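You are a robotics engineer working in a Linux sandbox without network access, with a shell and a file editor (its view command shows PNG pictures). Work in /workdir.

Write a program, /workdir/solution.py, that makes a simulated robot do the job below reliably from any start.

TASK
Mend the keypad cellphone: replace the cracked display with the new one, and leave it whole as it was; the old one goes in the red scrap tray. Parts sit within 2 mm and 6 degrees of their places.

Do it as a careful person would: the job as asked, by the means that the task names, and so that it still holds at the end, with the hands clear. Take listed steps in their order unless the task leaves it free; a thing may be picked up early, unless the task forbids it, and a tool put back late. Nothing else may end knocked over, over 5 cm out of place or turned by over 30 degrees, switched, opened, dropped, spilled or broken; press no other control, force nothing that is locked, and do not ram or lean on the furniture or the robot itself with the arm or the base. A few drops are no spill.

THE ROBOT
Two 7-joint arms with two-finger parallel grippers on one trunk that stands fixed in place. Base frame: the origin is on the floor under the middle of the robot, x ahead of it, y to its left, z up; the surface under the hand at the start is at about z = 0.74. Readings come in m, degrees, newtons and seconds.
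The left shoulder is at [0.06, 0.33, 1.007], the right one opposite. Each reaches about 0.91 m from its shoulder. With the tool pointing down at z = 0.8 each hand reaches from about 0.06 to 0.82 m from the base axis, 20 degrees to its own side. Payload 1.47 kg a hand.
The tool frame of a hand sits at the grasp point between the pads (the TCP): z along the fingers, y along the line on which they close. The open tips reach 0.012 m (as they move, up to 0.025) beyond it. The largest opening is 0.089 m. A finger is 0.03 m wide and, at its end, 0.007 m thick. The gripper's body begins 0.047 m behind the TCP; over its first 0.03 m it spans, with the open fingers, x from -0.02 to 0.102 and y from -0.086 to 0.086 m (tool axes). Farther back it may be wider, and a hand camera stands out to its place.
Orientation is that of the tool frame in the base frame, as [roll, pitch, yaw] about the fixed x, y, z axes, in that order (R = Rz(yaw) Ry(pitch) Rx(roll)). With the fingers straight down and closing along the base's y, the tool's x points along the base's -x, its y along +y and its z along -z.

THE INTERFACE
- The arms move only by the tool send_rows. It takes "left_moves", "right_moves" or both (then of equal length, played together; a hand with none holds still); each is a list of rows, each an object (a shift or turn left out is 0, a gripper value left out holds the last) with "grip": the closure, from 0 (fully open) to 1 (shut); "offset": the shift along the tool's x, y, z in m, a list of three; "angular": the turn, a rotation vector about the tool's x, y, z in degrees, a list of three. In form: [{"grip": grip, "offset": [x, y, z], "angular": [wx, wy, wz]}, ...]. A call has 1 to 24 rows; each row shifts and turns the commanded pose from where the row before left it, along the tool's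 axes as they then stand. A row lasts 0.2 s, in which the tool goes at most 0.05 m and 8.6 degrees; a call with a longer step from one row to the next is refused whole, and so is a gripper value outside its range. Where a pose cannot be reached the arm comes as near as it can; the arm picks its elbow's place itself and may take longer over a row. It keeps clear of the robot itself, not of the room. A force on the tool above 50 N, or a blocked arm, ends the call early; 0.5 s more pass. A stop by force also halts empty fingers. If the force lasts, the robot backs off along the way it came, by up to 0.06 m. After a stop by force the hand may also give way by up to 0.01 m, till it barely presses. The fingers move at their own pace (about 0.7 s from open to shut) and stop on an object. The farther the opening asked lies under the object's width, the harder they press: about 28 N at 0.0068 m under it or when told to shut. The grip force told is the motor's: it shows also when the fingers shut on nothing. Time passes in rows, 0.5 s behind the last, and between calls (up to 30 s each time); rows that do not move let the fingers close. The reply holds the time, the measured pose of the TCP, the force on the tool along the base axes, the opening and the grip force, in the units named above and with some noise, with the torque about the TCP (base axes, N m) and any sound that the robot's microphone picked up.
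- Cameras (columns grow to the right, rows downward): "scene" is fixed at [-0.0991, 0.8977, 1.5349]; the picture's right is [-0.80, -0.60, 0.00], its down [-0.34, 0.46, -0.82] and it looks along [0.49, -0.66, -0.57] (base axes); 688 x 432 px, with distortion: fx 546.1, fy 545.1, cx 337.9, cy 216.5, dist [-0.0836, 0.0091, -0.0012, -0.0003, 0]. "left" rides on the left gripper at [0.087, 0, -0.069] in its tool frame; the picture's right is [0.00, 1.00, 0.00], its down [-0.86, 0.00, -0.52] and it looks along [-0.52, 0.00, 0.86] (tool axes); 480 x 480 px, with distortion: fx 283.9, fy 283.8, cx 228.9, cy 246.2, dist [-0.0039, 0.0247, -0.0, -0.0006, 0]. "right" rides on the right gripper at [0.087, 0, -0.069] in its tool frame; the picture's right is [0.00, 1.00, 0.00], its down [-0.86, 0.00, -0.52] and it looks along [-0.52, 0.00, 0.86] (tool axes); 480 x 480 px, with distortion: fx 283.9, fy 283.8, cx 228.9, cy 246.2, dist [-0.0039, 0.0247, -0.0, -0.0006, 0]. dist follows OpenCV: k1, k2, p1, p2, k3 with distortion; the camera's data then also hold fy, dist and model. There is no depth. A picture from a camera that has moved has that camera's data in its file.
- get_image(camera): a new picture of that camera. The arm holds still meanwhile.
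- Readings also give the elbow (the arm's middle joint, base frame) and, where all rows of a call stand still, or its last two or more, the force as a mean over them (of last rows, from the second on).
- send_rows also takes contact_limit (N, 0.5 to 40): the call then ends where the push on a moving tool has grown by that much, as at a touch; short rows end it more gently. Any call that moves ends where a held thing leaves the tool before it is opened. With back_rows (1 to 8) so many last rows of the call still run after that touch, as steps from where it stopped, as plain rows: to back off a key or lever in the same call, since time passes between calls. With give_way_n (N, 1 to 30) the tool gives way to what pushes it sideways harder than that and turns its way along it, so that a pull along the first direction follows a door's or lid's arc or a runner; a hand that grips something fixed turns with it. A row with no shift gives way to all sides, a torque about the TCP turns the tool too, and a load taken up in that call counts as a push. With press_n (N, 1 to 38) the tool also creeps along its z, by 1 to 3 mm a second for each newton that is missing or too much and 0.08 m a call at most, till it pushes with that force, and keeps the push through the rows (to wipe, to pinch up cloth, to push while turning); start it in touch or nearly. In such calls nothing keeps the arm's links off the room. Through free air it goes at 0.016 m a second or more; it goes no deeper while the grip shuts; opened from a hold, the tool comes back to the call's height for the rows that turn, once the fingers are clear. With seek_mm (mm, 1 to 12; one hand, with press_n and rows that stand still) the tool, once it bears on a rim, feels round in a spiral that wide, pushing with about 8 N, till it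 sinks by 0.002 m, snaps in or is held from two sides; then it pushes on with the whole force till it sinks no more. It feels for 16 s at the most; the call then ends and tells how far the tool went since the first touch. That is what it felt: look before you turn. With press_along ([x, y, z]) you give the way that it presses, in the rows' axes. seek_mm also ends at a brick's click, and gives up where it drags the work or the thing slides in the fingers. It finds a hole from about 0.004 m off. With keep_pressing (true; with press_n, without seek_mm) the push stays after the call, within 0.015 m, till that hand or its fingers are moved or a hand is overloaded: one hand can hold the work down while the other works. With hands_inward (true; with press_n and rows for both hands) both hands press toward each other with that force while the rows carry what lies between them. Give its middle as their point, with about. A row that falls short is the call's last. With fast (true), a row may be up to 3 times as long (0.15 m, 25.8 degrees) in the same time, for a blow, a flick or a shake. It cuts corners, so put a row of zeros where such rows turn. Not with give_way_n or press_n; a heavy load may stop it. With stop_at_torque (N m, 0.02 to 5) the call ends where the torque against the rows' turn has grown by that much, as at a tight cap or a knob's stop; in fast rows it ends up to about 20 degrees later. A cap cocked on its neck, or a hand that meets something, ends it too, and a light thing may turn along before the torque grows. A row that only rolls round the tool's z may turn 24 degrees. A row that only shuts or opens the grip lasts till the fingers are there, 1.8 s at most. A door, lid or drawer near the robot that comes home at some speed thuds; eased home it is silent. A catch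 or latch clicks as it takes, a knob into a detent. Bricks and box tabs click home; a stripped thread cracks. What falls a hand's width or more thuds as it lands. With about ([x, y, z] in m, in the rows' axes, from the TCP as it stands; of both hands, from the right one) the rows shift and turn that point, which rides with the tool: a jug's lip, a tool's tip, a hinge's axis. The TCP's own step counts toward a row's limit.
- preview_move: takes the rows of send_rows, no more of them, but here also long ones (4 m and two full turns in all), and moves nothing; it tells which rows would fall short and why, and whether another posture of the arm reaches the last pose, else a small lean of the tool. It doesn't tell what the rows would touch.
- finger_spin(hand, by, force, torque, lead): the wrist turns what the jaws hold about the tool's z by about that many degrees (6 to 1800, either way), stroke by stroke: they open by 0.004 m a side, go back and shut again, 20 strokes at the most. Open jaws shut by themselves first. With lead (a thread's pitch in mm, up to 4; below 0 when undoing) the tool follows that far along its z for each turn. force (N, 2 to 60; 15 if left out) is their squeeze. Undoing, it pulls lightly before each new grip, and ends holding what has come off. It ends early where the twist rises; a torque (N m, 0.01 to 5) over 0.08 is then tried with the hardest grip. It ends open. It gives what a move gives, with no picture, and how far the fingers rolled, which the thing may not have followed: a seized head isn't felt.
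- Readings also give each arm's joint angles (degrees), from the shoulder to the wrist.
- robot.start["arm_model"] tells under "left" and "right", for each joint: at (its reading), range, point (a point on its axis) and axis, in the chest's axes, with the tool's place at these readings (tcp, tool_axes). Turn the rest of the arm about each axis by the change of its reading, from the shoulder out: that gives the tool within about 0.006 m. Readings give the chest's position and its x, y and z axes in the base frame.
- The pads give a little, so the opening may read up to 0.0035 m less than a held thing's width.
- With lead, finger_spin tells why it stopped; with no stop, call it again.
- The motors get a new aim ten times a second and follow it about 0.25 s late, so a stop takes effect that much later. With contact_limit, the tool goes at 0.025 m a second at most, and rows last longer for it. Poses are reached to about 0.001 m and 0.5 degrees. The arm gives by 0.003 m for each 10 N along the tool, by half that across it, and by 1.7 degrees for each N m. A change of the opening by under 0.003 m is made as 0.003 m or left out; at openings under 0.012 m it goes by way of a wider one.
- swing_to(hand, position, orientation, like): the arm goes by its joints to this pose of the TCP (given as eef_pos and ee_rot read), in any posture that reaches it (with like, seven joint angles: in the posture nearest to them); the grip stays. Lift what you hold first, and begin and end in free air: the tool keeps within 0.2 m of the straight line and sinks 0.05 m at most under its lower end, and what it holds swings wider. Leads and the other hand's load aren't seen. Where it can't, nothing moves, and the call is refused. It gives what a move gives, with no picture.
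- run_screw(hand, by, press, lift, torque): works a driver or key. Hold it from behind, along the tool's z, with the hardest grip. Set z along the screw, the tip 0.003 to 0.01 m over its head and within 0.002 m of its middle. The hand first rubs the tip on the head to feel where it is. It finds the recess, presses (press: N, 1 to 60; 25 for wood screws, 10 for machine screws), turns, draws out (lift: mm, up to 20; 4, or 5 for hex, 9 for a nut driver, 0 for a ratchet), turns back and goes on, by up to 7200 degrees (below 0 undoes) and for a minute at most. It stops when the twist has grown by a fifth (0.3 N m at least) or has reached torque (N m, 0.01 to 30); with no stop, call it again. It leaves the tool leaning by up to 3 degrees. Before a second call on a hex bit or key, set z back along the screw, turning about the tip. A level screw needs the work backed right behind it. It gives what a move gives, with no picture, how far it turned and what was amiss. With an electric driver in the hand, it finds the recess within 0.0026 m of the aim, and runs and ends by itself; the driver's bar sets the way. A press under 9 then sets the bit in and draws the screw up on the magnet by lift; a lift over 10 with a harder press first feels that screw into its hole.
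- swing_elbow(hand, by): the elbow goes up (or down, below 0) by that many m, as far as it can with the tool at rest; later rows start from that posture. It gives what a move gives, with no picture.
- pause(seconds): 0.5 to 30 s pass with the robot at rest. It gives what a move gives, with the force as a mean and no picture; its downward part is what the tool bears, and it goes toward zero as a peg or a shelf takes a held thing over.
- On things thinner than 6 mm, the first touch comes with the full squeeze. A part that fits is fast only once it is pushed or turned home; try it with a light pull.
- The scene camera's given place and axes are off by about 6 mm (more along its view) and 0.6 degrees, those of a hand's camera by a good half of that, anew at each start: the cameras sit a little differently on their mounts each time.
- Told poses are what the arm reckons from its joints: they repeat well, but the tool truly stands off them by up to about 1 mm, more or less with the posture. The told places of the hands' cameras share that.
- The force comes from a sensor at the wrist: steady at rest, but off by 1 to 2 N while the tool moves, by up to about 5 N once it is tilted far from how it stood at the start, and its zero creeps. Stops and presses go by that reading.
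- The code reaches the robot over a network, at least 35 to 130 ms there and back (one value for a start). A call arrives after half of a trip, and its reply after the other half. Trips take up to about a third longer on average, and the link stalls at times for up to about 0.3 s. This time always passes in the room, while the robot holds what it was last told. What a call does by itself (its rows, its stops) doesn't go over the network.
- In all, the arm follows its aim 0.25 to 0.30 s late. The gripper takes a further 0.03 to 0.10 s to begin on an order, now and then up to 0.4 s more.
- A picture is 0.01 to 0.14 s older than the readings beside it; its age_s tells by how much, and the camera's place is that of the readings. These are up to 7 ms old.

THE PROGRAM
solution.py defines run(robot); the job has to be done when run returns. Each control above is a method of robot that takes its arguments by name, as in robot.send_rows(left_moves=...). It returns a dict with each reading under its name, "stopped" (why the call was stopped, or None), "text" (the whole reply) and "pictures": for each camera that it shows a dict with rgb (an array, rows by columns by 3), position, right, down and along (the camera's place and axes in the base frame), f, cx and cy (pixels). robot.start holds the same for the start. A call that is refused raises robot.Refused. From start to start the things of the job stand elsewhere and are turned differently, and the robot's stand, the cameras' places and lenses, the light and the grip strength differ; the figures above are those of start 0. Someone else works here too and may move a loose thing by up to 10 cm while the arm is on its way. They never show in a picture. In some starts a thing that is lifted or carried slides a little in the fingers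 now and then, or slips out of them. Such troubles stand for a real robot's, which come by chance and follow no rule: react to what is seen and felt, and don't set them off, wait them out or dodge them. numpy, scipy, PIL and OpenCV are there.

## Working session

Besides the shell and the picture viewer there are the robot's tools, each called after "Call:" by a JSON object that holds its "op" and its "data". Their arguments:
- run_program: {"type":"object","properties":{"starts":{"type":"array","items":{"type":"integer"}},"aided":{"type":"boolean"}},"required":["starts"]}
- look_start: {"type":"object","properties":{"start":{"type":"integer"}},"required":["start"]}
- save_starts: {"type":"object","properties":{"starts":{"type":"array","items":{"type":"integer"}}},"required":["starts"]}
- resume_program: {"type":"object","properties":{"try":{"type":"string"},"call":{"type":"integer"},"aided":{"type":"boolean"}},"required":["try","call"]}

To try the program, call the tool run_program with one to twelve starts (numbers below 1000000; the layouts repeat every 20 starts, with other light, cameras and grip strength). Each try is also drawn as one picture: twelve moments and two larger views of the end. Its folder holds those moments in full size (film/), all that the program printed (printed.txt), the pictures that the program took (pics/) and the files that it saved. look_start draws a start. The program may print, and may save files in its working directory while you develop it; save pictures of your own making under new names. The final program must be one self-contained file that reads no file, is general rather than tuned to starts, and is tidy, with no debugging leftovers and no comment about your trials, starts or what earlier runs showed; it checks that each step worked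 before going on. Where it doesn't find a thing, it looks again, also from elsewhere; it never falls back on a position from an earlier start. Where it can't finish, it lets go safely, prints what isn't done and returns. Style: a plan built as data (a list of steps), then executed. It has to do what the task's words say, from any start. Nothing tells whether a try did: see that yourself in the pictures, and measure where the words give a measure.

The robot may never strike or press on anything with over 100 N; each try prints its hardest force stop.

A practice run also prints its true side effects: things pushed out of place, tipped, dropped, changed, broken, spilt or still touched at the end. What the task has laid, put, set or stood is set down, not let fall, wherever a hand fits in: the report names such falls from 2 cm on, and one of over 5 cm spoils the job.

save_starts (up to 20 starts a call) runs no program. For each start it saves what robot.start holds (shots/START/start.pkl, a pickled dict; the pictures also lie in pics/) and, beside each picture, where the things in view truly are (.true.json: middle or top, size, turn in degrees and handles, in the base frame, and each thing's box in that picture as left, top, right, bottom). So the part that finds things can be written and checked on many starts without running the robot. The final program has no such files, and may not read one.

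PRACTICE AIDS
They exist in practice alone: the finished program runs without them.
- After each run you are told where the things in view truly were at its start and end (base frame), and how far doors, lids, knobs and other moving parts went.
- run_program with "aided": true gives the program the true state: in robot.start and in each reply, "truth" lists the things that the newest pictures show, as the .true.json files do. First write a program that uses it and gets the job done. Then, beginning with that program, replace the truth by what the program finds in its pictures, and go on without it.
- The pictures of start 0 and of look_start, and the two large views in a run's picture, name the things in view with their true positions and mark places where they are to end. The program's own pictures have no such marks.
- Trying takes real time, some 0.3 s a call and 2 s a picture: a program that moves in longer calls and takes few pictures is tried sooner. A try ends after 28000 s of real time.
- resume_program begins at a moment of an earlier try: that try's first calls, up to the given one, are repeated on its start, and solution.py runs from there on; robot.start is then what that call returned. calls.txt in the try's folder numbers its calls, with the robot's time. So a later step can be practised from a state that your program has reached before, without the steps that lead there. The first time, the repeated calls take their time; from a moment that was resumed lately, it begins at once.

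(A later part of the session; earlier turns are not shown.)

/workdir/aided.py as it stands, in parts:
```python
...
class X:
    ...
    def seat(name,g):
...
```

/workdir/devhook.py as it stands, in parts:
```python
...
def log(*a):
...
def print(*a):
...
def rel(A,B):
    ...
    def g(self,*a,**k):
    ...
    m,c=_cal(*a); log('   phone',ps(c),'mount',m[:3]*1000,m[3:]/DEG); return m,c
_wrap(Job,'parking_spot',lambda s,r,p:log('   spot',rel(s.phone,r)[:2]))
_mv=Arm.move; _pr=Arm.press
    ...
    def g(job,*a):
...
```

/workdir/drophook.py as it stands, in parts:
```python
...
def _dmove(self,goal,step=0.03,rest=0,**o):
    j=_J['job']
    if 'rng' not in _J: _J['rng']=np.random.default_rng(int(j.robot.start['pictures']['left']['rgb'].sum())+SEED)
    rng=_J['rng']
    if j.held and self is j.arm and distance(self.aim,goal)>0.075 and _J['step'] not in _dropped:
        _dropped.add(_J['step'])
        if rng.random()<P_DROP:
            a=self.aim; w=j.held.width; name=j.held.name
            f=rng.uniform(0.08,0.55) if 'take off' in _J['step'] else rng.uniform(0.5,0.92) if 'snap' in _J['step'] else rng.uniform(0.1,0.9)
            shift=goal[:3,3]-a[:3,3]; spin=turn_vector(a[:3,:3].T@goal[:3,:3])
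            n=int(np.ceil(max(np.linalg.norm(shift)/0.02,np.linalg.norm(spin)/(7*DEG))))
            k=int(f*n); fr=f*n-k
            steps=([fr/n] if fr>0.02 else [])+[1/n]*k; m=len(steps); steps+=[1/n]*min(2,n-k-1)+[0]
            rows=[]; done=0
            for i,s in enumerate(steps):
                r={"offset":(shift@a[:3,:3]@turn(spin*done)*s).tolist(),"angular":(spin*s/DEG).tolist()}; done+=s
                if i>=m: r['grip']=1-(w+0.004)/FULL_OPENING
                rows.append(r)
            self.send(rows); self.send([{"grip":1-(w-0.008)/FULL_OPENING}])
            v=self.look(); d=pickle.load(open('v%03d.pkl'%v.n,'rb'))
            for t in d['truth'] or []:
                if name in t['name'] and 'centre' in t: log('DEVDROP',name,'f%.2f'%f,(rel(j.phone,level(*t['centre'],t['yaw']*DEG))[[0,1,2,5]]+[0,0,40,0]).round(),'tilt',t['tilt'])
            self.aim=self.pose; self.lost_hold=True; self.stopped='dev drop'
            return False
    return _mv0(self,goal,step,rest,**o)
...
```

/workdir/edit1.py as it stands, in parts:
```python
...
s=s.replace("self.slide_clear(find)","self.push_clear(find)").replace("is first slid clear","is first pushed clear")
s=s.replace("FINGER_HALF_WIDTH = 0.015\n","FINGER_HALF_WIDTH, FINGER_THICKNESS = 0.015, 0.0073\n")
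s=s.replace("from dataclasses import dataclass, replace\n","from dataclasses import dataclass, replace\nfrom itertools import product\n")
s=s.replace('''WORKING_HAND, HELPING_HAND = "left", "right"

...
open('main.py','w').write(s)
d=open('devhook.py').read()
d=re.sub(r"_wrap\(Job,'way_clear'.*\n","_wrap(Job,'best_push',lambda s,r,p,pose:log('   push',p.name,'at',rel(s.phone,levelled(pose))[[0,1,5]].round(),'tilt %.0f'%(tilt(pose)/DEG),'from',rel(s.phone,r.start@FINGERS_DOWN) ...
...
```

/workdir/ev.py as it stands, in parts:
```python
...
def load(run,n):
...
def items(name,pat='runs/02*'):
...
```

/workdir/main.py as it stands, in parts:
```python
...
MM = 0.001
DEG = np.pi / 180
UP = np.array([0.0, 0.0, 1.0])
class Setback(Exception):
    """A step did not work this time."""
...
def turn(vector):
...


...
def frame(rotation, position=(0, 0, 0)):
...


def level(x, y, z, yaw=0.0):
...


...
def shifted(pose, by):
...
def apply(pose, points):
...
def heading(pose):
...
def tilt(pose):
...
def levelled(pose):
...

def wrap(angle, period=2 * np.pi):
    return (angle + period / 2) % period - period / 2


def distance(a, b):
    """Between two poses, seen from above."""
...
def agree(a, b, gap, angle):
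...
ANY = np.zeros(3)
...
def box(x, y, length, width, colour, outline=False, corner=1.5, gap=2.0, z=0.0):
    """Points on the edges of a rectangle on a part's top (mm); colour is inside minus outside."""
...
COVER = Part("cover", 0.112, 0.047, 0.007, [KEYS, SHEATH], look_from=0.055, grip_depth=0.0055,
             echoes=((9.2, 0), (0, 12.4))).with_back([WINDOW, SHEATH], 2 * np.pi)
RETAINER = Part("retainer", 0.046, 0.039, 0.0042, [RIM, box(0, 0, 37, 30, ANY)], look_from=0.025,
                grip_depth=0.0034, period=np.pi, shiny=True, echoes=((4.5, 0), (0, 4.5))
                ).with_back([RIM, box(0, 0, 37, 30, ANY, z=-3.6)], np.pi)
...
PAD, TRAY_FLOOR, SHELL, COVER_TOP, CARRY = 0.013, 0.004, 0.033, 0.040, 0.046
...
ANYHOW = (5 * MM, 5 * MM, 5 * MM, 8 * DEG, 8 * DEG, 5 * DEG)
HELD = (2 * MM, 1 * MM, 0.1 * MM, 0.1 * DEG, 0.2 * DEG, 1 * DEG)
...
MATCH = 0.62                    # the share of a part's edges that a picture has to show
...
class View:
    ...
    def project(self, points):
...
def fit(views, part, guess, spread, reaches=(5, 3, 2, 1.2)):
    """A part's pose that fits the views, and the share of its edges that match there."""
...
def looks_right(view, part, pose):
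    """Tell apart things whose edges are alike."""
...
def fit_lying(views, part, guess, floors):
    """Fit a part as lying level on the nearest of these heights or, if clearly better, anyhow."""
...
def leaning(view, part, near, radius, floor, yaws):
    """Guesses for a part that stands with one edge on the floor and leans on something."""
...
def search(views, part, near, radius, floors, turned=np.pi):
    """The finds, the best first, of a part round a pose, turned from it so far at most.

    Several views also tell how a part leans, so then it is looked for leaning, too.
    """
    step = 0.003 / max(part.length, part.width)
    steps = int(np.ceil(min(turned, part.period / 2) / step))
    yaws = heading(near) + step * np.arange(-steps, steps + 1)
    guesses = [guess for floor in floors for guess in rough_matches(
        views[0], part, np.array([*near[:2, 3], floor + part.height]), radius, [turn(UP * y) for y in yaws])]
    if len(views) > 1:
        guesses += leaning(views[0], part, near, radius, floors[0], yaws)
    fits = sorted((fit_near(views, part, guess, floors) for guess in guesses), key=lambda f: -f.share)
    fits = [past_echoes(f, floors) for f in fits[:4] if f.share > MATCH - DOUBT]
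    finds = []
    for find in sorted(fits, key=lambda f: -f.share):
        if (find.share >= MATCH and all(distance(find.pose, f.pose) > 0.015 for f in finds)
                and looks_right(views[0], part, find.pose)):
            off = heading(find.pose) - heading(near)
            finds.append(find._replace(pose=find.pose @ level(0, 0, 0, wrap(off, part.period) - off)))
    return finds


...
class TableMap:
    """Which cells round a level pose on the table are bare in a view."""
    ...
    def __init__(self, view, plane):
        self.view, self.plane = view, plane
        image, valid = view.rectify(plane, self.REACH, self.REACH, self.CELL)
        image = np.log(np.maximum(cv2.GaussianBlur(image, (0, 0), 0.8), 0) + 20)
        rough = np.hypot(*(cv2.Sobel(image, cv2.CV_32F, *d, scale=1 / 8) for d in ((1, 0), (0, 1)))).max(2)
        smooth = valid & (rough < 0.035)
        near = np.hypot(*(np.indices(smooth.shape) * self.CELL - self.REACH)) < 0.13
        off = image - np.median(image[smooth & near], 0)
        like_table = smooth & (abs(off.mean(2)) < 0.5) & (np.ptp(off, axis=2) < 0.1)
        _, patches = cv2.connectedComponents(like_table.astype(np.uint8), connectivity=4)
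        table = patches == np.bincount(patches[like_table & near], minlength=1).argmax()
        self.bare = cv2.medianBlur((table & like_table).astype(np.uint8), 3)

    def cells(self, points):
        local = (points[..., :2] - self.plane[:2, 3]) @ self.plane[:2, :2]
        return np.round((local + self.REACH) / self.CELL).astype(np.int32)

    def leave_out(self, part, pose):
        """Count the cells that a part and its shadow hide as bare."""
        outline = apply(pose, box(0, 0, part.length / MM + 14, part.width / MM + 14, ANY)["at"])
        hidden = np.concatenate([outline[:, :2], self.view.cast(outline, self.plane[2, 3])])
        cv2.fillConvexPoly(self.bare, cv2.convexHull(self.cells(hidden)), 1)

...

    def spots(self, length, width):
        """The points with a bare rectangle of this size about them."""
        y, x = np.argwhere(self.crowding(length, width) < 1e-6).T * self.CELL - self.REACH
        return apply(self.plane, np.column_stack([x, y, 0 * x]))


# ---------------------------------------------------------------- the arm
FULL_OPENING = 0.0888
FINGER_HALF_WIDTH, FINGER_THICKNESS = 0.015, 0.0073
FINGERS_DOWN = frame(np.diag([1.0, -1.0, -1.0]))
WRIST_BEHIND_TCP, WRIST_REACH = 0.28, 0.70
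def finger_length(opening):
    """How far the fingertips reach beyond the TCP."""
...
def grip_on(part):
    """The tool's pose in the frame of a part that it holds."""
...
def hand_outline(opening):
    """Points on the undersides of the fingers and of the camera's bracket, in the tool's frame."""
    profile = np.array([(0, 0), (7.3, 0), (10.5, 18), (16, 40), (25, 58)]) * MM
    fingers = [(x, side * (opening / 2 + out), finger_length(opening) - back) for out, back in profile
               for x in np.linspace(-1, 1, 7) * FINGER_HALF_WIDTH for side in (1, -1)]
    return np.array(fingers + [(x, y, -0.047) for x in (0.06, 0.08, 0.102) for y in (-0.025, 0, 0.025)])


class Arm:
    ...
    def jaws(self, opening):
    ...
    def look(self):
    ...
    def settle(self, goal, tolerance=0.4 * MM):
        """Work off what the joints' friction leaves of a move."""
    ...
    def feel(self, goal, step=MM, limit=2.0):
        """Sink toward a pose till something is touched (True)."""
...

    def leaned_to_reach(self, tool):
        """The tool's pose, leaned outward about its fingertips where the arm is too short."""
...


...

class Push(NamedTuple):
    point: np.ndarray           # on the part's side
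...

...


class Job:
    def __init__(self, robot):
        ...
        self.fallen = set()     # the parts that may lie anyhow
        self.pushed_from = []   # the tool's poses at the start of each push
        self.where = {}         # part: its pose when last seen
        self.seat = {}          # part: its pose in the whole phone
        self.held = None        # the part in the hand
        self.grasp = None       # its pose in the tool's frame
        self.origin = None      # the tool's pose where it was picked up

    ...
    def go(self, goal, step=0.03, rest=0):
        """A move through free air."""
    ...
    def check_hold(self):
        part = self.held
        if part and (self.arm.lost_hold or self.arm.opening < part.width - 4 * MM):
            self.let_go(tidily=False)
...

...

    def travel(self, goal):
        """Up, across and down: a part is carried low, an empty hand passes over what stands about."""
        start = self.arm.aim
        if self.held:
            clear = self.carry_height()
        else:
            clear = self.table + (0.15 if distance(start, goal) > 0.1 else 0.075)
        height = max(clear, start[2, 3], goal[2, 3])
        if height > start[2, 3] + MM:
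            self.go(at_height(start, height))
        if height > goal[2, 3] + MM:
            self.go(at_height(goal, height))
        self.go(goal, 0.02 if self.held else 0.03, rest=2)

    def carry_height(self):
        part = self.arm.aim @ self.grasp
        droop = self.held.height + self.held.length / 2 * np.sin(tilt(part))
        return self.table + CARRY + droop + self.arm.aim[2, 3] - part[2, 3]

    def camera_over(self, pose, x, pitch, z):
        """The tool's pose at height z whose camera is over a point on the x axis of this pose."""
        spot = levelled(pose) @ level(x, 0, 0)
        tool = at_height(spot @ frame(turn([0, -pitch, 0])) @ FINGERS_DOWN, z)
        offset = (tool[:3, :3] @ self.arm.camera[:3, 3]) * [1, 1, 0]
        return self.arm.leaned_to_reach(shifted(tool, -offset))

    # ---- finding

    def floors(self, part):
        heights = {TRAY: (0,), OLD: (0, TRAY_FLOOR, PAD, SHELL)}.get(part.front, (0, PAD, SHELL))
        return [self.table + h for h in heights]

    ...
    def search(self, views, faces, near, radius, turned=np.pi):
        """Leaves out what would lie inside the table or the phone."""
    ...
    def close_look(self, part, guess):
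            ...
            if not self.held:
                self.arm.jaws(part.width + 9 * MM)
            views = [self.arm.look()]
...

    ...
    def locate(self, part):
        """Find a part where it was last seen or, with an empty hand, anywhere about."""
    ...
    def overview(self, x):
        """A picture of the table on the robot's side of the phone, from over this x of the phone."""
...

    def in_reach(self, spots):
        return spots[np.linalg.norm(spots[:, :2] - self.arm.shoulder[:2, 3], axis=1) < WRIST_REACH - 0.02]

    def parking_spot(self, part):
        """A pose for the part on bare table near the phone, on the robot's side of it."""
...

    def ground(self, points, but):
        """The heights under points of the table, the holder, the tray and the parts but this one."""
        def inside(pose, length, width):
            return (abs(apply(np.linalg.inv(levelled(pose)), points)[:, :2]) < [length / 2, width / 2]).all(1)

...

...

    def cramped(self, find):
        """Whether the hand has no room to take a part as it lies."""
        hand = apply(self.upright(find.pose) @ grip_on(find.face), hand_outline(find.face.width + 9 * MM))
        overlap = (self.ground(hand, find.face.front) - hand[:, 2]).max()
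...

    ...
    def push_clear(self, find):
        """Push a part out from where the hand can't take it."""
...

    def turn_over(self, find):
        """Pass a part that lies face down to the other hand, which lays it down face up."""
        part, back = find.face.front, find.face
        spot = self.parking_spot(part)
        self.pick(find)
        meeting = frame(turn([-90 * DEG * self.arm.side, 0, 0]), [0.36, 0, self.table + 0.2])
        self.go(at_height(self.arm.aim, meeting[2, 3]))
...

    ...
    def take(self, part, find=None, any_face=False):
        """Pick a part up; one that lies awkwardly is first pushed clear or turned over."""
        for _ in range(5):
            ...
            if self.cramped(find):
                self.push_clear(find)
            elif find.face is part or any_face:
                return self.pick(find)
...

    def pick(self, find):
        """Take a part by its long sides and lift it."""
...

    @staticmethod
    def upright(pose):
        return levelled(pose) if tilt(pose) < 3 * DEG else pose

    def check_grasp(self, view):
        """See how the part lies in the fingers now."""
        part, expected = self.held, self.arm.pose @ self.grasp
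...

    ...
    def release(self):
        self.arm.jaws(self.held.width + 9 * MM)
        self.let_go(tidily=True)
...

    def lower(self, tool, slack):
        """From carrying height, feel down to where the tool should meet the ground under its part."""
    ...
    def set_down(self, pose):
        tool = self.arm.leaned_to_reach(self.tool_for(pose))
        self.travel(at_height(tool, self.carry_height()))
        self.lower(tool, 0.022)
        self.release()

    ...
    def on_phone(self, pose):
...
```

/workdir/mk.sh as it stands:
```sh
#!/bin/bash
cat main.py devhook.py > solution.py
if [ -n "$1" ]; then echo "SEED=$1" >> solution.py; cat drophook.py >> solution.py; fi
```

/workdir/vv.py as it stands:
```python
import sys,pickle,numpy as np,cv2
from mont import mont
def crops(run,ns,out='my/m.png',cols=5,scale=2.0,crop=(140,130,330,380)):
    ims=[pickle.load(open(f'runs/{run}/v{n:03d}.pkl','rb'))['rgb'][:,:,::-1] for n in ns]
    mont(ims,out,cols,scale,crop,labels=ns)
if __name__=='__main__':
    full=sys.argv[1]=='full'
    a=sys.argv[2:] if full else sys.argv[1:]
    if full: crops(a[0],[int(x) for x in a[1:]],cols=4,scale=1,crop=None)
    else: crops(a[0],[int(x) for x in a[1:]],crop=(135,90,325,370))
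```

View /workdir/my/m.png

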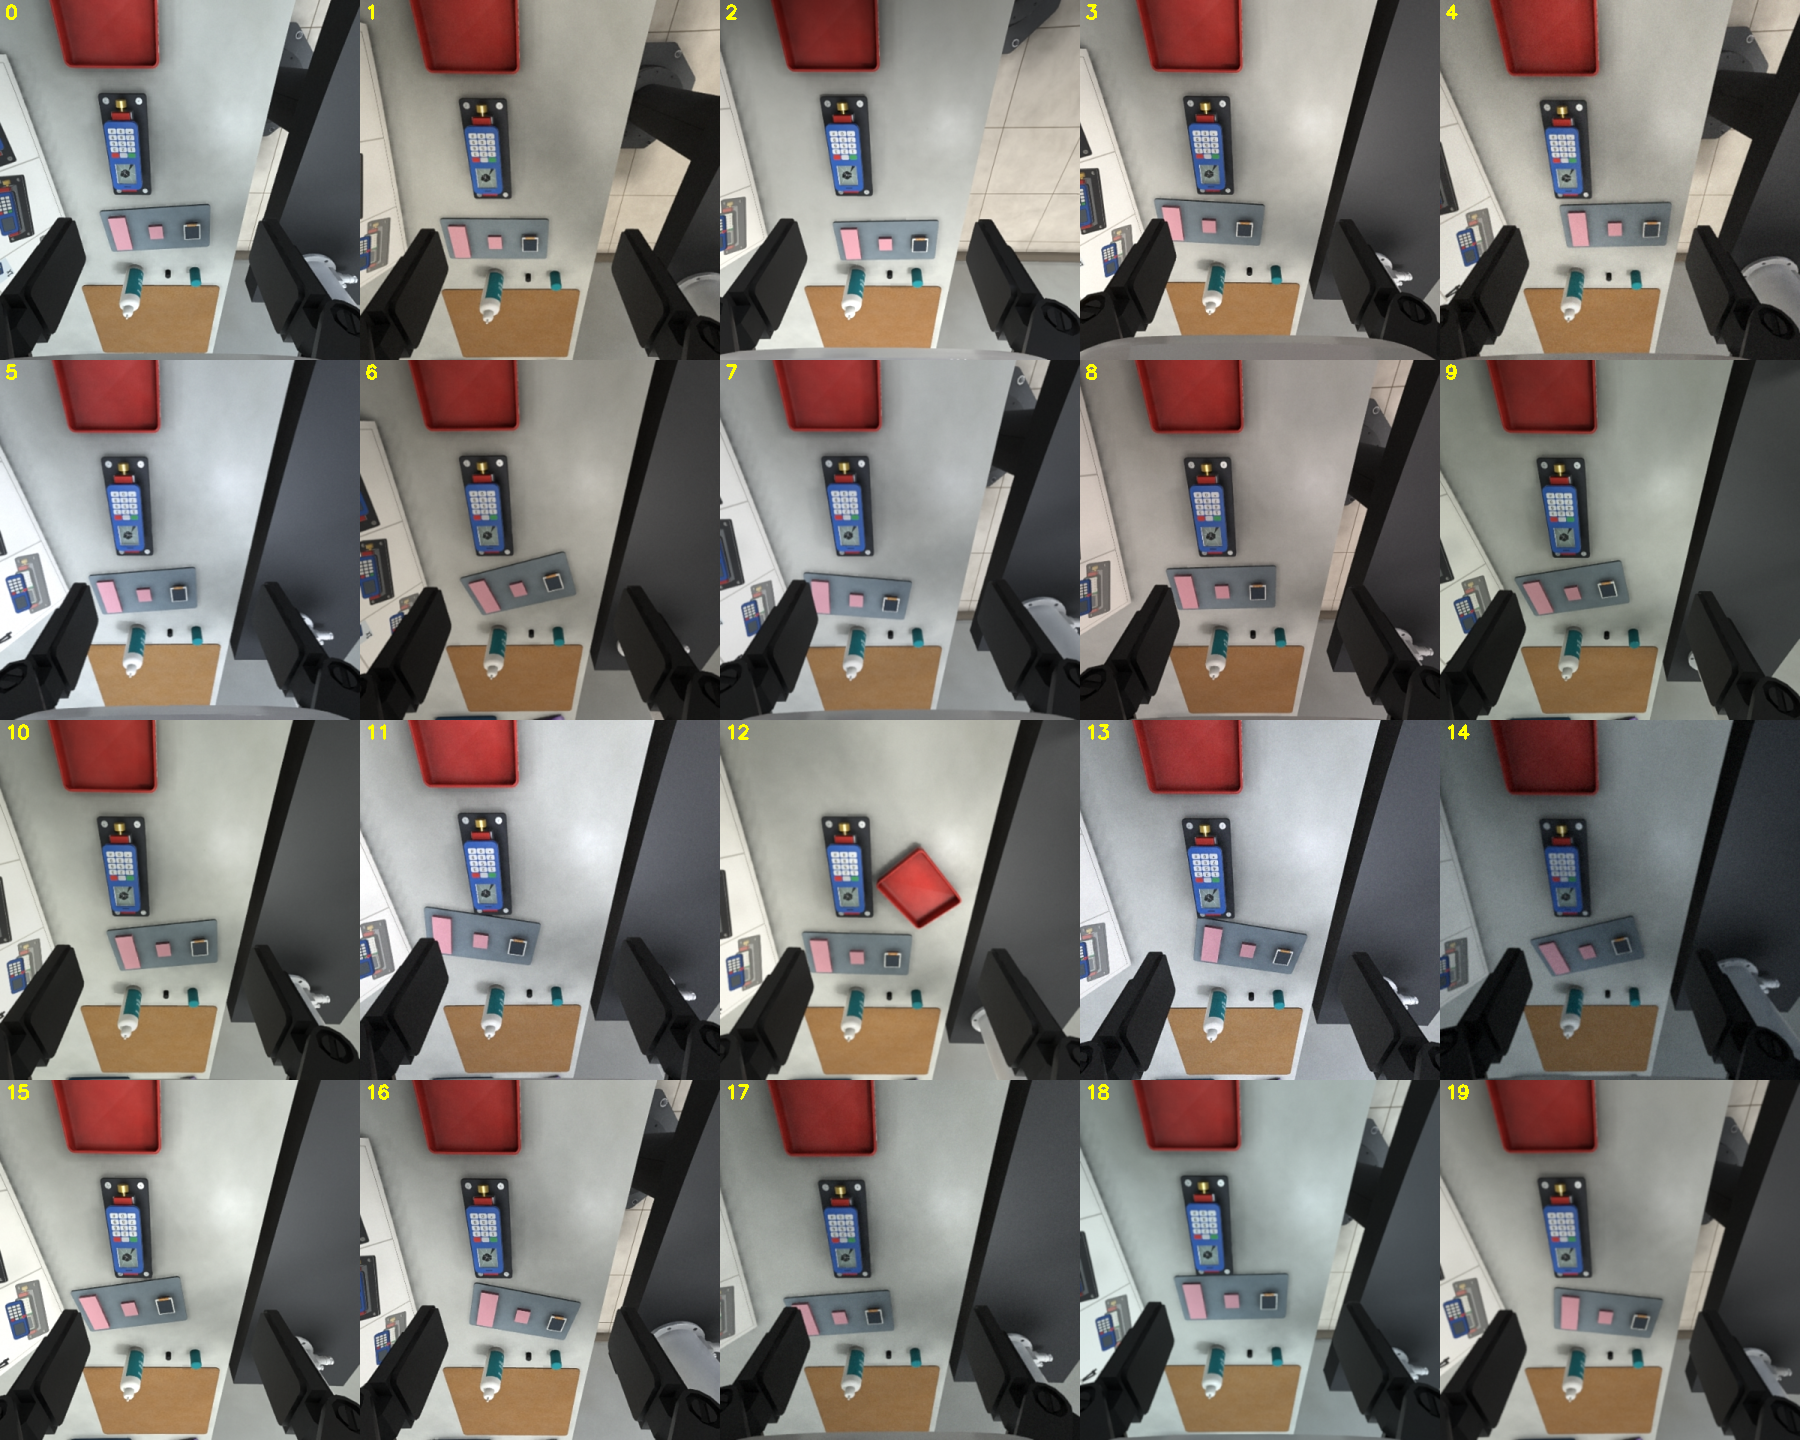

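```bash
cd /workdir && for s in 0 3 7; do grep -B3 -m2 "didn't get where" runs/029_start$s/log.txt | cut -c1-150; done; grep -A8 "DEVDROP retainer" runs/029_start7/log.txt | cut -c1-150
```

```text
   see v375 new display back x3 None 0  [0.73 0.72 0.57] 
   push new display at [-57. -33.   1.] tilt 0 from [-15. -40.   1.] tip 8.0 by [-19. -16.]
   feel False z 778.3 to 772.3 [ 0.1 -0.6  0.5]
PRINT lay in the new display: the hand didn't get where it should (None)
--
   see v478 new display back x3 None 0  [0.71 0.71 0.57] 
   push new display at [-57. -33.   1.] tilt 1 from [-98. -26.   1.] tip 8.0 by [ 19. -16.]
   feel False z 778.1 to 772.3 [-0.1 -0.7  0.3]
PRINT lay in the new display: the hand didn't get where it should (None)
   see v418 retainer back x3 [354.68  23.71 743.53] y-89.86 t0.0 1 q0.88 [0.88 0.87 0.87] 
   push retainer at [ -7. -54.  -0.] tilt 0 from [-51. -44.  -0.] tip 0.0 by [ 50. -42.]
   feel False z 769.9 to 764.3 [-0.3  0.   0.4]
PRINT take off the retainer: the hand didn't get where it should (None)
--
   see v649 cracked display x3 [439.39 -77.46 749.66] y-123.64 t14.0 1 q0.84 [0.84 0.84 0.84] 
   see v649 cracked display back x3 None 0  [0.83 0.83 0.83] 
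   push cracked display at [ 95.  30. -34.] tilt 14 from [ 106.   68. -122.] tip 0.0 by [-24.  -8.]
PRINT put the cracked display in the scrap tray: the hand didn't get where it should (None)
   see v273 cover back x3 None 0  [0.55 0.55 0.53] 
   push cover at [  3. -59.   0.] tilt 0 from [-74. -54.   0.] tip 0.0 by [ 19. -16.]
   feel False z 768.9 to 764.2 [ 0.   0.5 -0.3]
PRINT take off the cover: the hand didn't get where it should (None)
DEVDROP retainer f0.16 [-19. -35.  19.   1.] tilt 61
PRINT take off the retainer: the retainer slipped out of the fingers
STEP take off the retainer call 453 t 928.8 cpu 307
   spot [  74. -106.]
   see v460 retainer x3 None 0  [0.44 0.4  0.37] 
   see v460 retainer back x3 None 0  [0.46 0.42 0.38] 
   see v467 retainer x1 None 0  [0.76 0.66 0.66] 
   see v467 retainer back x1 [460.33  49.89 756.56] y-89.95 t0.0 1 q0.73 [0.76 0.76 0.73] 
   see v469 retainer x1 None 0  [0.84 0.83 0.83] 
```

```bash
cd /workdir && grep -E "feel|PRINT|^    \[" runs/029_start0/log.txt | cut -c1-110 | sed -n 12,50p
```

```text
    [208] t351.5 ['heard: pop'] w 0.0389 F [ 0.4 -0.4 -0.2]
   feel True z 764.7 to 756.6 [ 0.4 -0.3  0. ]
   feel False z 801.1 to 800.5 [0.3 0.  0.2]
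   feel True z 771.7 to 763.3 [ 0.5 -0.3  0.3]
   feel False z 780.9 to 780.7 [0.3 0.  0.1]
PRINT lay in the new display: the new display slipped out of the fingers
   feel False z 773.7 to 772.3 [ 0.4 -0.7 -0.1]
   feel False z 775.0 to 772.3 [ 0.5 -0.6  0.3]
   feel False z 776.5 to 772.3 [ 0.4 -0.6  0.2]
   feel False z 777.8 to 772.3 [ 0.5 -0.4  0.2]
   feel False z 778.3 to 772.3 [ 0.1 -0.6  0.5]
PRINT lay in the new display: the hand didn't get where it should (None)
   feel False z 773.8 to 772.3 [ 0.3 -0.8  0.5]
   feel False z 775.3 to 772.3 [ 0.3 -0.7  0.4]
   feel False z 776.4 to 772.3 [ 0.2 -0.7  0.4]
   feel False z 777.1 to 772.3 [ 0.3 -1.   0.5]
   feel False z 778.1 to 772.3 [-0.1 -0.7  0.3]
PRINT lay in the new display: the hand didn't get where it should (None)
   feel False z 773.6 to 772.3 [-0.1 -0.8  0.3]
   feel False z 766.0 to 764.3 [-0.1 -0.8  0.3]
   feel False z 774.4 to 772.3 [ 0.  -0.5  0. ]
   feel False z 767.5 to 764.3 [ 0.  -0.5  0.1]
   feel False z 768.1 to 764.3 [ 0.  -0.9  0.1]
PRINT lay in the new display: the new display doesn't come to lie well
   feel False z 769.2 to 764.3 [-0.1 -0.7  0.1]
   feel False z 777.8 to 772.3 [ 0.  -0.9 -0.1]
PRINT lay in the new display: the hand didn't get where it should (None)
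   feel False z 764.7 to 764.3 [ 0.  -0.7 -0.1]
   feel True z 769.3 to 764.3 [ 0.2 -0.7 -0.1]
   feel False z 764.7 to 764.3 [ 0.3 -0.8  0. ]
   feel False z 764.8 to 764.3 [ 0.3 -0.8 -0.1]
   feel False z 765.0 to 764.3 [ 0.2 -0.4  0. ]
PRINT lay in the new display: the new display doesn't come to lie well
   feel True z 769.3 to 764.3 [ 0.2 -0.4  0.7]
   feel True z 769.4 to 764.3 [ 0.5 -0.6 -0.1]
   feel True z 769.3 to 764.3 [ 0.2 -0.5  0.5]
   feel False z 764.7 to 764.3 [ 0.6 -0.6 -0.5]
   feel False z 765.0 to 764.3 [ 0.6 -0.5 -0.4]
PRINT lay in the new display: the new display doesn't come to lie well
```

```bash
cd /workdir && python3 vv.py full 029_start7 460 462 464 467 || ls runs/029_start7/v46*
```

```text
(no output)
```

```bash
cd /workdir && python3 - <<'EOF'
import glob,pickle
o=[]
for f in sorted(glob.glob('runs/029_start0/v*.pkl')):
    n=int(f[-7:-4])
    if 270<n<400:
        d=pickle.load(open(f,'rb')); o.append('%d:%.1f'%(n,d['pose'][2,3]*1000))
print(' '.join(o))
EOF
sed -n '/DEVDROP new/,$p' runs/029_start0/log.txt | sed -n 3,16p | cut -c1-120
```

```text
280:813.2 285:834.8 287:834.9 289:834.8 291:835.0 293:834.8 295:834.9 298:1010.4 312:836.0 314:836.4 316:836.0 319:1011.5 333:837.4 335:837.5 337:837.5 340:1013.0 354:838.3 356:838.6 358:838.8 361:1014.2 375:840.3 377:840.0 379:840.0 382:1015.4 394:834.6 396:834.9 398:834.7
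STEP lay in the new display call 281 t 446.5 cpu 84
   see v285 new display x3 [425.23  71.51 750.93] y-88.50 t1.1 1 q0.75 [0.75 0.75 0.75] 
   see v285 new display back x3 None 0  [0.57 0.48 0.43] 
   see v291 new display x3 [425.27  71.45 751.38] y-88.39 t0.4 1 q0.79 [0.79 0.79 0.79] 
   see v291 new display back x3 None 0  [0.71 0.71 0.7 ] 
   push new display at [-55. -33.   2.] tilt 0 from [-14. -39.   2.] tip 8.0 by [-19. -17.]
   feel False z 773.7 to 772.3 [ 0.4 -0.7 -0.1]
   see v312 new display x3 [425.26  73.16 751.41] y-88.87 t0.6 1 q0.81 [0.81 0.81 0.81] 
   see v312 new display back x3 None 0  [0.72 0.71 0.71] 
   push new display at [-57. -33.   1.] tilt 1 from [-16. -40.   1.] tip 8.0 by [-19. -16.]
   feel False z 775.0 to 772.3 [ 0.5 -0.6  0.3]
   see v333 new display x3 [425.2   73.11 751.6 ] y-88.91 t1.2 1 q0.80 [0.8 0.8 0.8] 
   see v333 new display back x3 None 0  [0.73 0.73 0.72] 
   push new display at [-57. -33.   1.] tilt 1 from [-98. -26.   1.] tip 8.0 by [ 19. -16.]
```

View /workdir/my/m.png

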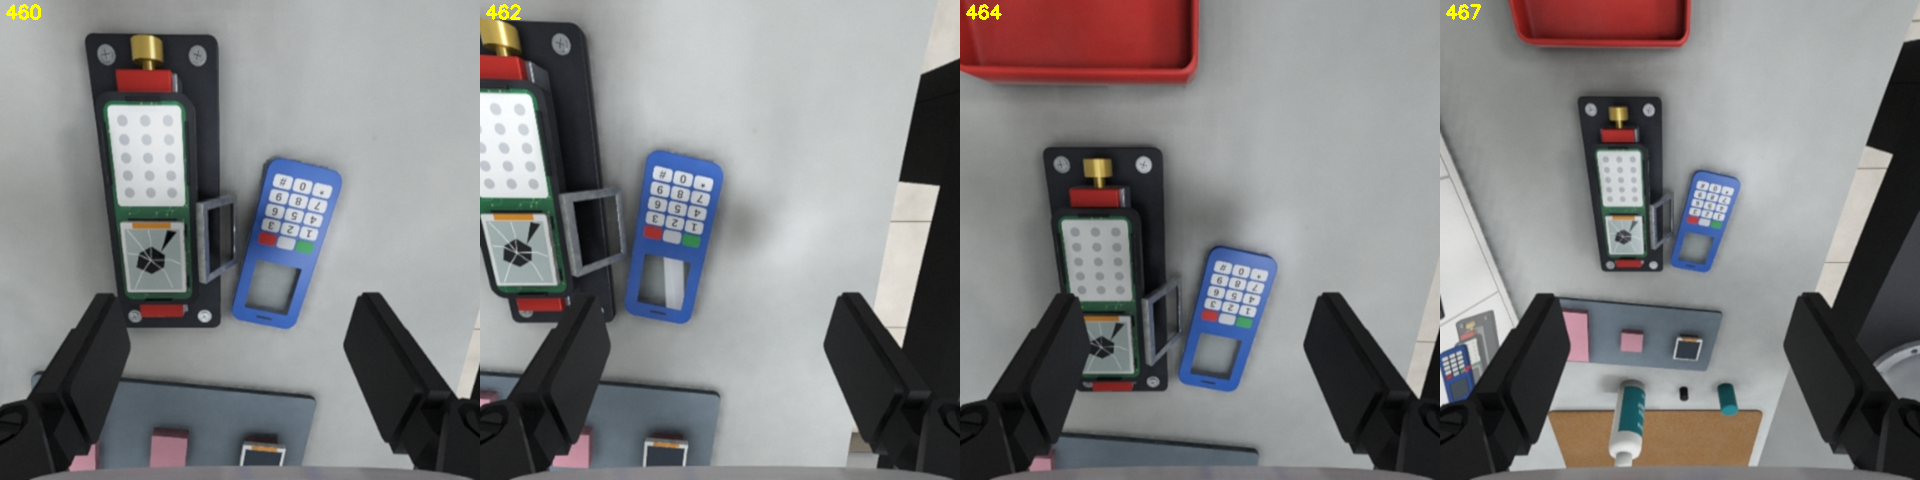

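```bash
cd /workdir && cp main.py main_v3_push.py && cat > edit2.py <<'EOF'
import re
s=open('main.py').read()
def cut(a,b,new):
    global s
    i=s.index(a); j=s.index(b,i); s=s[:i]+new+s[j:]
def rep(a,b,n=1):
    global s
    assert s.count(a)>=1,a
    s=s.replace(a,b)

cut("class Push(NamedTuple):","class Job:",'''class Grip(NamedTuple):
    tool: np.ndarray            # the tool's pose
    span: float                 # the part's size between the fingers

    def way_up(self):
        """The steepest direction in which the fingers pass by the part."""
        up = UP - self.tool[2, 1] * self.tool[:3, 1]
        return up / np.linalg.norm(up)


def usual_grip(part, pose):
    return Grip(upright(pose) @ grip_on(part), part.width)


''')
rep("FINGER_HALF_WIDTH, FINGER_THICKNESS = 0.015, 0.0073\n","FINGER_HALF_WIDTH = 0.015\nPLAY = 0.009                    # by so much the fingers open wider than a part\n")
rep("(10.5, 18), (16, 40)","(10.5, 18), (13.2, 29), (16, 40)")
rep('''def wrap(angle''','''def upright(pose):
    return levelled(pose) if tilt(pose) < 3 * DEG else pose


def wrap(angle''')
cut("    @staticmethod\n    def upright","    def check_grasp","")
rep("self.upright(","upright(")
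rep("        self.pushed_from = []   # the tool's poses at the start of each push\n","        self.failed = []        # the grips that didn't work\n")
rep('''        self.grasp = None       # its pose in the tool's frame
''','''        self.span = None        # its size between the fingers
        self.grasp = None       # its pose in the tool's frame
''')
rep("self.arm.opening < part.width - 4 * MM","self.arm.opening < self.span - 4 * MM")
rep("self.held.width","self.span")
rep(" + 9 * MM)"," + PLAY)")

cut("    def leave_out(self","    def spots(","")
cut("    def cells(self","    def spots(","")
cut("    def spots(","\n\n# ----",'''    def spots(self, length, width):
        """The points with a bare rectangle of this size about them."""
        window = np.ones([2 * int(side / 2 / self.CELL) + 1 for side in (width, length)], np.uint8)
        y, x = np.argwhere(cv2.erode(self.bare, window, borderValue=0)).T * self.CELL - self.REACH
        return apply(self.plane, np.column_stack([x, y, 0 * x]))
''')
rep("self.view, self.plane = view, plane","self.plane = plane")

cut("    def travel(self, goal):","    def camera_over",'''    def travel(self, goal):
        """Up, across and down: a part is carried low, an empty hand passes over what stands about."""
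        start = self.arm.aim
        if self.held:
            clear = self.carry_height()
        else:
            clear = self.table + (0.15 if distance(start, goal) > 0.1 else 0.075)
        height = max(clear, start[2, 3], goal[2, 3])
        stops = [start, goal]
        if self.held is COVER and distance(start, goal) > 0.03:
            # The cover goes end first: should it fall by the holder, both its sides stay free.
            stops[1:1] = [level(*stop[:3, 3], self.crosswise()) @ FINGERS_DOWN for stop in stops]
        for stop in (at_height(stop, height) for stop in stops):
            if not agree(stop, self.arm.aim, MM, 5 * DEG) and not agree(stop, goal, MM, 5 * DEG):
                self.go(stop, 0.02 if self.held else 0.03)
        self.go(goal, 0.02 if self.held else 0.03, rest=2)

    def crosswise(self):
        """The heading across the phone, away from the robot."""
        return heading(self.phone) + self.far_side * np.pi / 2

    def underhang(self, tool):
        """How far the held part would reach down below the tool in this pose."""
        part = self.held
        underside = box(0, 0, part.length / MM, part.width / MM, ANY, z=-part.height / MM)["at"]
        return tool[2, 3] - apply(tool @ self.grasp, underside)[:, 2].min()

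    def carry_height(self):
        return self.table + CARRY + self.underhang(self.arm.aim)

''')

cut("    def in_reach(self","    def ground(",'''    def parking_spot(self, part, yaw):
        """A pose for the part on bare table near the phone, on the robot's side of it."""
        plane = level(*self.phone[:2, 3], self.table, yaw)
        wish = apply(self.phone, np.array([0.05 if part is COVER else -0.04, -0.1 * self.far_side, 0]))
        for x, room in ((0.14, 0.035), (0.22, 0.035), (0.06, 0.025)):
            spots = TableMap(self.overview(x), plane).spots(part.length + room, part.width + 2 * room)
            spots = spots[(apply(np.linalg.inv(self.phone), spots)[:, 1] * self.far_side <= 0)
                          & self.arm.reaches(spots)]
            if len(spots):
                x, y, _ = spots[np.linalg.norm(spots - wish, axis=1).argmin()]
                return level(x, y, self.table + part.height, yaw)
        raise Setback(f"there is no room for the {part.name}")

''')
rep('''    def leaned_to_reach(self, tool):''','''    def reaches(self, points):
        return np.linalg.norm(points[:, :2] - self.shoulder[:2, 3], axis=1) < WRIST_REACH - 0.02

    def leaned_to_reach(self, tool):''')
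rep('''            return (abs(apply(np.linalg.inv(levelled(pose)), points)[:, :2]) < [length / 2, width / 2]).all(1)''',
'''            local = apply(np.linalg.inv(levelled(pose)), points)[:, :2]
            return (abs(local) < np.array([length, width]) / 2 + MM).all(1)''')

cut("    def cramped(self, find):","    def turn_over(",'''    def overlap(self, part, grip):
        """How far the open hand would reach into the ground."""
        hand = apply(grip.tool, hand_outline(grip.span + PLAY))
        return (self.ground(hand, part.front) - hand[:, 2]).max()

    def failures(self, grip):
        return sum(agree(grip.tool, other.tool, 6 * MM, 20 * DEG) for other in self.failed)

    def cramped(self, find):
        """Whether the hand can't take a part in the usual way."""
        grip = usual_grip(find.face, find.pose)
        return (tilt(find.pose) > 22 * DEG or self.failures(grip) > 1
                or not self.on_phone(find.pose) and self.overlap(find.face, grip) > 1.2 * MM)

    def grips(self, part, pose):
        """The grips on a part's sides or ends that leave the hand room, each with its merit."""
        for closing, along, span, side in ((pose[:3, 1], pose[:3, 0], part.width, part.length),
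                                           (pose[:3, 0], pose[:3, 1], part.length, part.width)):
            if span + PLAY > FULL_OPENING or abs(closing[2]) > 0.5:
                continue
            ahead = np.cross(closing, UP) / np.linalg.norm(closing[:2])
            if ahead @ (self.phone[:3, 0] + self.far_side * self.phone[:3, 1]) < 0:
                ahead, closing = -ahead, -closing
            axes = np.column_stack([ahead, closing, np.cross(ahead, closing)])
            core = pose[:3, 3] - 0.7 * part.height * pose[:3, 2]
            line = core + np.arange(-side / 2 + 3 * MM, side / 2 - 3 * MM, MM)[:, None] * along
            for pitch, offset in product((0, 14, -14, 28, -28), np.linspace(-0.65, 0.65, 21)):
                tips = frame(axes @ turn([0, pitch * DEG, 0]), core + offset * side * along)
                grip = Grip(tips @ level(0, 0, finger_length(span)) @ FINGERS_DOWN, span)
                rise = max(self.overlap(part, grip) + 0.6 * MM, -6 * MM)
                grip = grip._replace(tool=shifted(grip.tool, rise * grip.way_up()))
                x, _, z = apply(np.linalg.inv(grip.tool), line).T
                held = MM * np.sum((abs(x) < FINGER_HALF_WIDTH) & (z < finger_length(span)) & (z > 0))
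                if held > 5 * MM and self.overlap(part, grip) < 0:
                    askew = np.arccos(min(tips[:3, 2] @ pose[:3, 2], 1))
                    yield grip, min(held / 0.02, 1) - 0.4 * (abs(offset) + askew + tilt(tips) / 2)

    def move_clear(self, find):
        """Take a cramped part wherever the hand has room, and lay it on bare table."""
        part, pose = find.face, upright(find.pose)
        self.fallen.add(part.front)
        grip, _ = max(self.grips(part, pose), key=lambda g: g[1] - self.failures(g[0]), default=(None, 0))
        if not grip:
            raise Setback(f"the fingers have no room round the {part.name}")
        spot = self.parking_spot(part.front, heading(pose))
        self.hover(part, grip, 0.02)
        self.close_on(part, pose, grip)
        tool = level(0, 0, 0, heading(grip.tool)) @ FINGERS_DOWN
        tool = shifted(tool, spot[:3, 3] - (tool @ self.grasp)[:3, 3])
        self.set_down(at_height(tool, self.table + self.underhang(tool)) @ self.grasp)
        self.fallen.add(part.front)

''')
rep("        spot = self.parking_spot(part)\n        self.pick(find)","        spot = self.parking_spot(part, heading(self.phone))\n        self.pick(find)")
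rep("                self.push_clear(find)\n            elif","                self.move_clear(find)\n            elif")
rep("is first pushed clear","is first moved clear")
cut("    def pick(self, find):","    def check_grasp",'''    def hover(self, part, grip, height):
        """Bring the open fingers to some way over a grip."""
        above = shifted(grip.tool, height * grip.way_up())
        self.travel(shifted(above, max(self.table + 0.075 - above[2, 3], 0) * grip.way_up()))
        self.arm.jaws(grip.span + PLAY)
        if self.arm.feel(above, 5 * MM, 5.0):
            self.failed.append(grip)
            raise Setback(f"something is in the way over the {part.name}")
        self.go(above, rest=1)

    def pick(self, find):
        """Take a part by its long sides, after a last look from just above."""
        part = find.face
        self.hover(part, usual_grip(part, find.pose), part.grip_depth + 6 * MM)
        last = self.arm.look()
        pose = upright(fit_lying([*find.views, last], part, find.pose, self.floors(part))[0])
        if fit([last], part, pose, HELD)[1] < MATCH / 2:
            self.failed.append(usual_grip(part, pose))
            raise Setback(f"the {part.name} has been moved")
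        if part in self.untouched and agree(pose, self.seat[part], 1.5 * MM, 1.5 * DEG):
            self.seat[part] = pose
        self.untouched.discard(part)
        grip = usual_grip(part, pose)
        self.go(shifted(grip.tool, (part.grip_depth + 2 * MM) * grip.way_up()), 0.01)
        self.close_on(part, pose, grip)

    def close_on(self, part, pose, grip):
        """Feel down round a part, shut the fingers on it and lift it."""
        arm, tool = self.arm, grip.tool
        self.failed.append(grip)
        arm.settle(arm.aim)
        if arm.feel(tool):
            short = arm.pose[2, 3] - tool[2, 3]
            if short > 1.5 * MM:
                raise Setback(f"the fingers met something before they were round the {part.name}")
            tool = shifted(tool, max(short + 0.8 * MM, 0) * grip.way_up())
            self.go(tool)
        arm.settle(tool)
        grasp, self.origin = np.linalg.inv(arm.pose) @ pose, arm.aim
        arm.jaws(grip.span - 8 * MM)
        if abs(arm.opening - grip.span) > 2.5 * MM:
            raise Setback(f"the fingers missed the {part.name}")
        self.failed.pop()
        self.held, self.span, self.grasp = part, grip.span, grasp
        self.go(shifted(arm.aim, UP * 0.02), 2 * MM)
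        self.go(at_height(arm.aim, self.carry_height()), 0.01)

''')
rep('''        spot = self.parking_spot(part)
        find = self.locate(part)
''','''        spot = self.parking_spot(part, self.crosswise() if part is COVER else heading(self.phone))
        find = self.locate(part)
''')
rep('''        self.travel(at_height(tool, self.carry_height()))
        self.lower(tool, 0.022)''','''        self.travel(at_height(tool, self.table + CARRY + self.underhang(tool)))
        self.lower(tool, 0.022)''')
rep('''    if len(views) > 1:
        guesses += leaning(views[0], part, near, radius, floors[0], yaws)
''','''    if len(views) > 1:
        guesses += [guess for view in views[:2] for guess in leaning(view, part, near, radius, floors[0], yaws)]
''')
open('main.py','w').write(s)
d=open('devhook.py').read()
d=re.sub(r"_wrap\(Job,'best_push'.*\n",'''_co=Job.close_on; _mc=Job.move_clear
def _move_clear(self,f):
    log('   clear',f.face.name,'back'*(f.face is not f.face.front),'at',rel(self.phone,levelled(f.pose))[[0,1,2,5]].round()+[0,0,40,0],'tilt %.0f'%(tilt(f.pose)/DEG))
    def co(part,pose,grip):
        log('   clear grip span %.0f'%(grip.span*1000),'tool in part',rel(pose,grip.tool@level(0,0,finger_length(grip.span))@FINGERS_DOWN).round(),'hand tilt %.0f yaw %.0f'%(tilt(grip.tool)/DEG,heading(grip.tool)/DEG)); _co(self,part,pose,grip)
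    self.close_on=co
    try: _mc(self,f)
    finally: del self.close_on
Job.move_clear=_move_clear
''',d)
d=d.replace("lambda s,r,p:log('   spot'","lambda s,r,p,y:log('   spot'")
open('devhook.py','w').write(d)
EOF
python3 edit2.py && python3 -m pyflakes main.py 2>/dev/null; python3 -c "import main" && grep -n "9 \* MM\|push" main.py; cat ev.py | head -40
```

```text
1143:                and agree(at_height(pose, seat[2, 3]), seat, 0.9 * MM, 1.4 * DEG))
"""offline evaluation of search() on all logged views"""
import pickle,sys,glob,re,os,numpy as np
from multiprocessing import Pool
import cv2; cv2.setNumThreads(1)
import main as M
from main import *
NAMES={'cover':('blue keypad cover',COVER),'retainer':('steel display retainer',RETAINER),'cracked display':('cracked display',OLD),'new display':('new display',NEW)}
def load(run,n):
    d=pickle.load(open(f'{run}/v{n:03d}.pkl','rb')); return View(d,d['mount']),d
def items(name,pat='runs/02*'):
    out=[]
    for run in sorted(glob.glob(pat)):
        if not os.path.exists(run+'/log.txt'): continue
        L=open(run+'/log.txt').read()
        m=re.findall(r'phone \[\s*(\S+)\s+(\S+)\s+(\S+?)\s*\] y(\S+)',L)
        if not m: continue
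        x,y,z,yaw=map(float,m[-1]); phone=level(x*MM,y*MM,z*MM,yaw*DEG)
        for n in sorted(set(int(k) for k in re.findall(r'see v(\d+) '+name,L))):
            out.append((run,n,name,phone))
    return out
def truth(d,name):
    for t in d['truth'] or []:
        if t['name']==NAMES[name][0] and 'centre' in t:
            return level(*t['centre'][:2],t['centre'][2]+NAMES[name][1].height/2,t['yaw']*DEG),t['tilt']
    return None,0
def one(it):
    run,n,name,phone=it; v,d=load(run,n); part=NAMES[name][1]
    T,tl=truth(d,name)
    if T is None: return None
    job=Job.__new__(Job); job.phone=phone; job.table=phone[2,3]-COVER_TOP
    rng=np.random.default_rng(n); res=[]
    for radius,turned,off in ((0.015,10*DEG,0.004),(0.11,np.pi,0.03)):
        near=T@level(*(rng.uniform(-1,1,2)*off),0,rng.uniform(-3,3)*DEG)
        P=[f.pose for f in job.search([v],[part],near,radius,turned)]
        e=None if not P else (np.linalg.inv(T)@P[0])[:3,3]*1000
        res.append((e,len(P)))
    q=fit_lying([v],part,T,job.floors(part))[1]
    return run,n,np.linalg.norm(v.pose[:3,3]-T[:3,3]),tl,res,q
if __name__=='__main__':
    np.set_printoptions(precision=1,suppress=True,linewidth=200)
```

```bash
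cd /workdir && sed -i 's/        self.failed.pop()/        self.failed.clear()/; s/# the grips that didn.t work/# the grips that have failed since the last good one/' main.py && cat > st.py <<'EOF'
from ev import *
import time
np.set_printoptions(precision=2,suppress=True,linewidth=200)
run='runs/029_start7'; V=[load(run,n)[0] for n in (460,462,464)]
phone=items('retainer',run)[0][3]
job=Job.__new__(Job); job.phone=phone; job.table=phone[2,3]-COVER_TOP; job.where={}; job.far_side=1; job.failed=[]
d=load(run,460)[1]; print([t for t in d['truth'] if 'retainer' in t['name']][0])
t=time.time()
near=phone@level(-0.01,-0.02,0)
for f in job.search(V,RETAINER.faces,near,0.07): print(f.face is RETAINER,f.pose[:3,3],tilt(f.pose)/DEG,f.share)
print(time.time()-t)
g=level(0.423,0.086,0.758,-89*DEG)@frame(turn([61*DEG,0,0]))@level(0,0,0.002)
for face in RETAINER.faces:
    p,q=fit(V,face,g,ANYHOW); print(p[:3,3],tilt(p)/DEG,q,[round(fit([v],face,p,HELD)[1],2) for v in V],[looks_right(v,face,p) for v in V])
ims=[]
for v in V:
    im=cv2.resize(v.rgb[:,:,::-1].astype(np.uint8),None,fx=4,fy=4,interpolation=cv2.INTER_CUBIC)
    px=v.project(apply(g,RETAINER.edges['at'])); c=px.mean(0).astype(int)*4
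    for x,y in px: cv2.circle(im,(int(x*4+1.5),int(y*4+1.5)),1,(0,0,255),-1)
    ims.append(im[c[1]-220:c[1]+220,c[0]-220:c[0]+220])
cv2.imwrite('my/m.png',np.hstack(ims))
EOF
python3 st.py
```

```text
{'name': 'steel display retainer', 'centre': [0.423, 0.086, 0.758], 'size': [0.046, 0.039, 0.005], 'yaw': -89.0, 'tilt': 61, 'foot_top_z': [0.74, 0.776]}
True [0.42 0.09 0.76] 62.079771203453774 0.6944929053162203
9.151955366134644
[0.42 0.09 0.76] 62.090518812344 0.8144929053162203 [np.float64(0.7), np.float64(0.96), np.float64(0.77)] [np.True_, np.True_, np.True_]
[0.42 0.09 0.76] 62.25098129841771 0.37176791431459105 [np.float64(0.28), np.float64(0.37), np.float64(0.38)] [np.True_, np.True_, np.True_]
```

View /workdir/my/m.png

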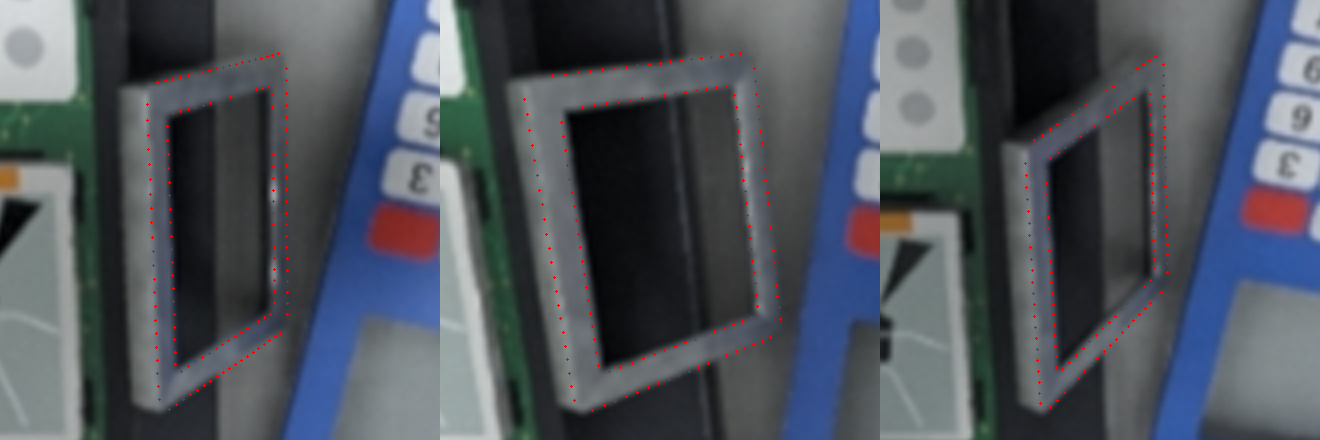

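```bash
cd /workdir && sed -i 's/w=j.held.width/w=j.span/' drophook.py && ./mk.sh 1
```

```text
(no output)
```

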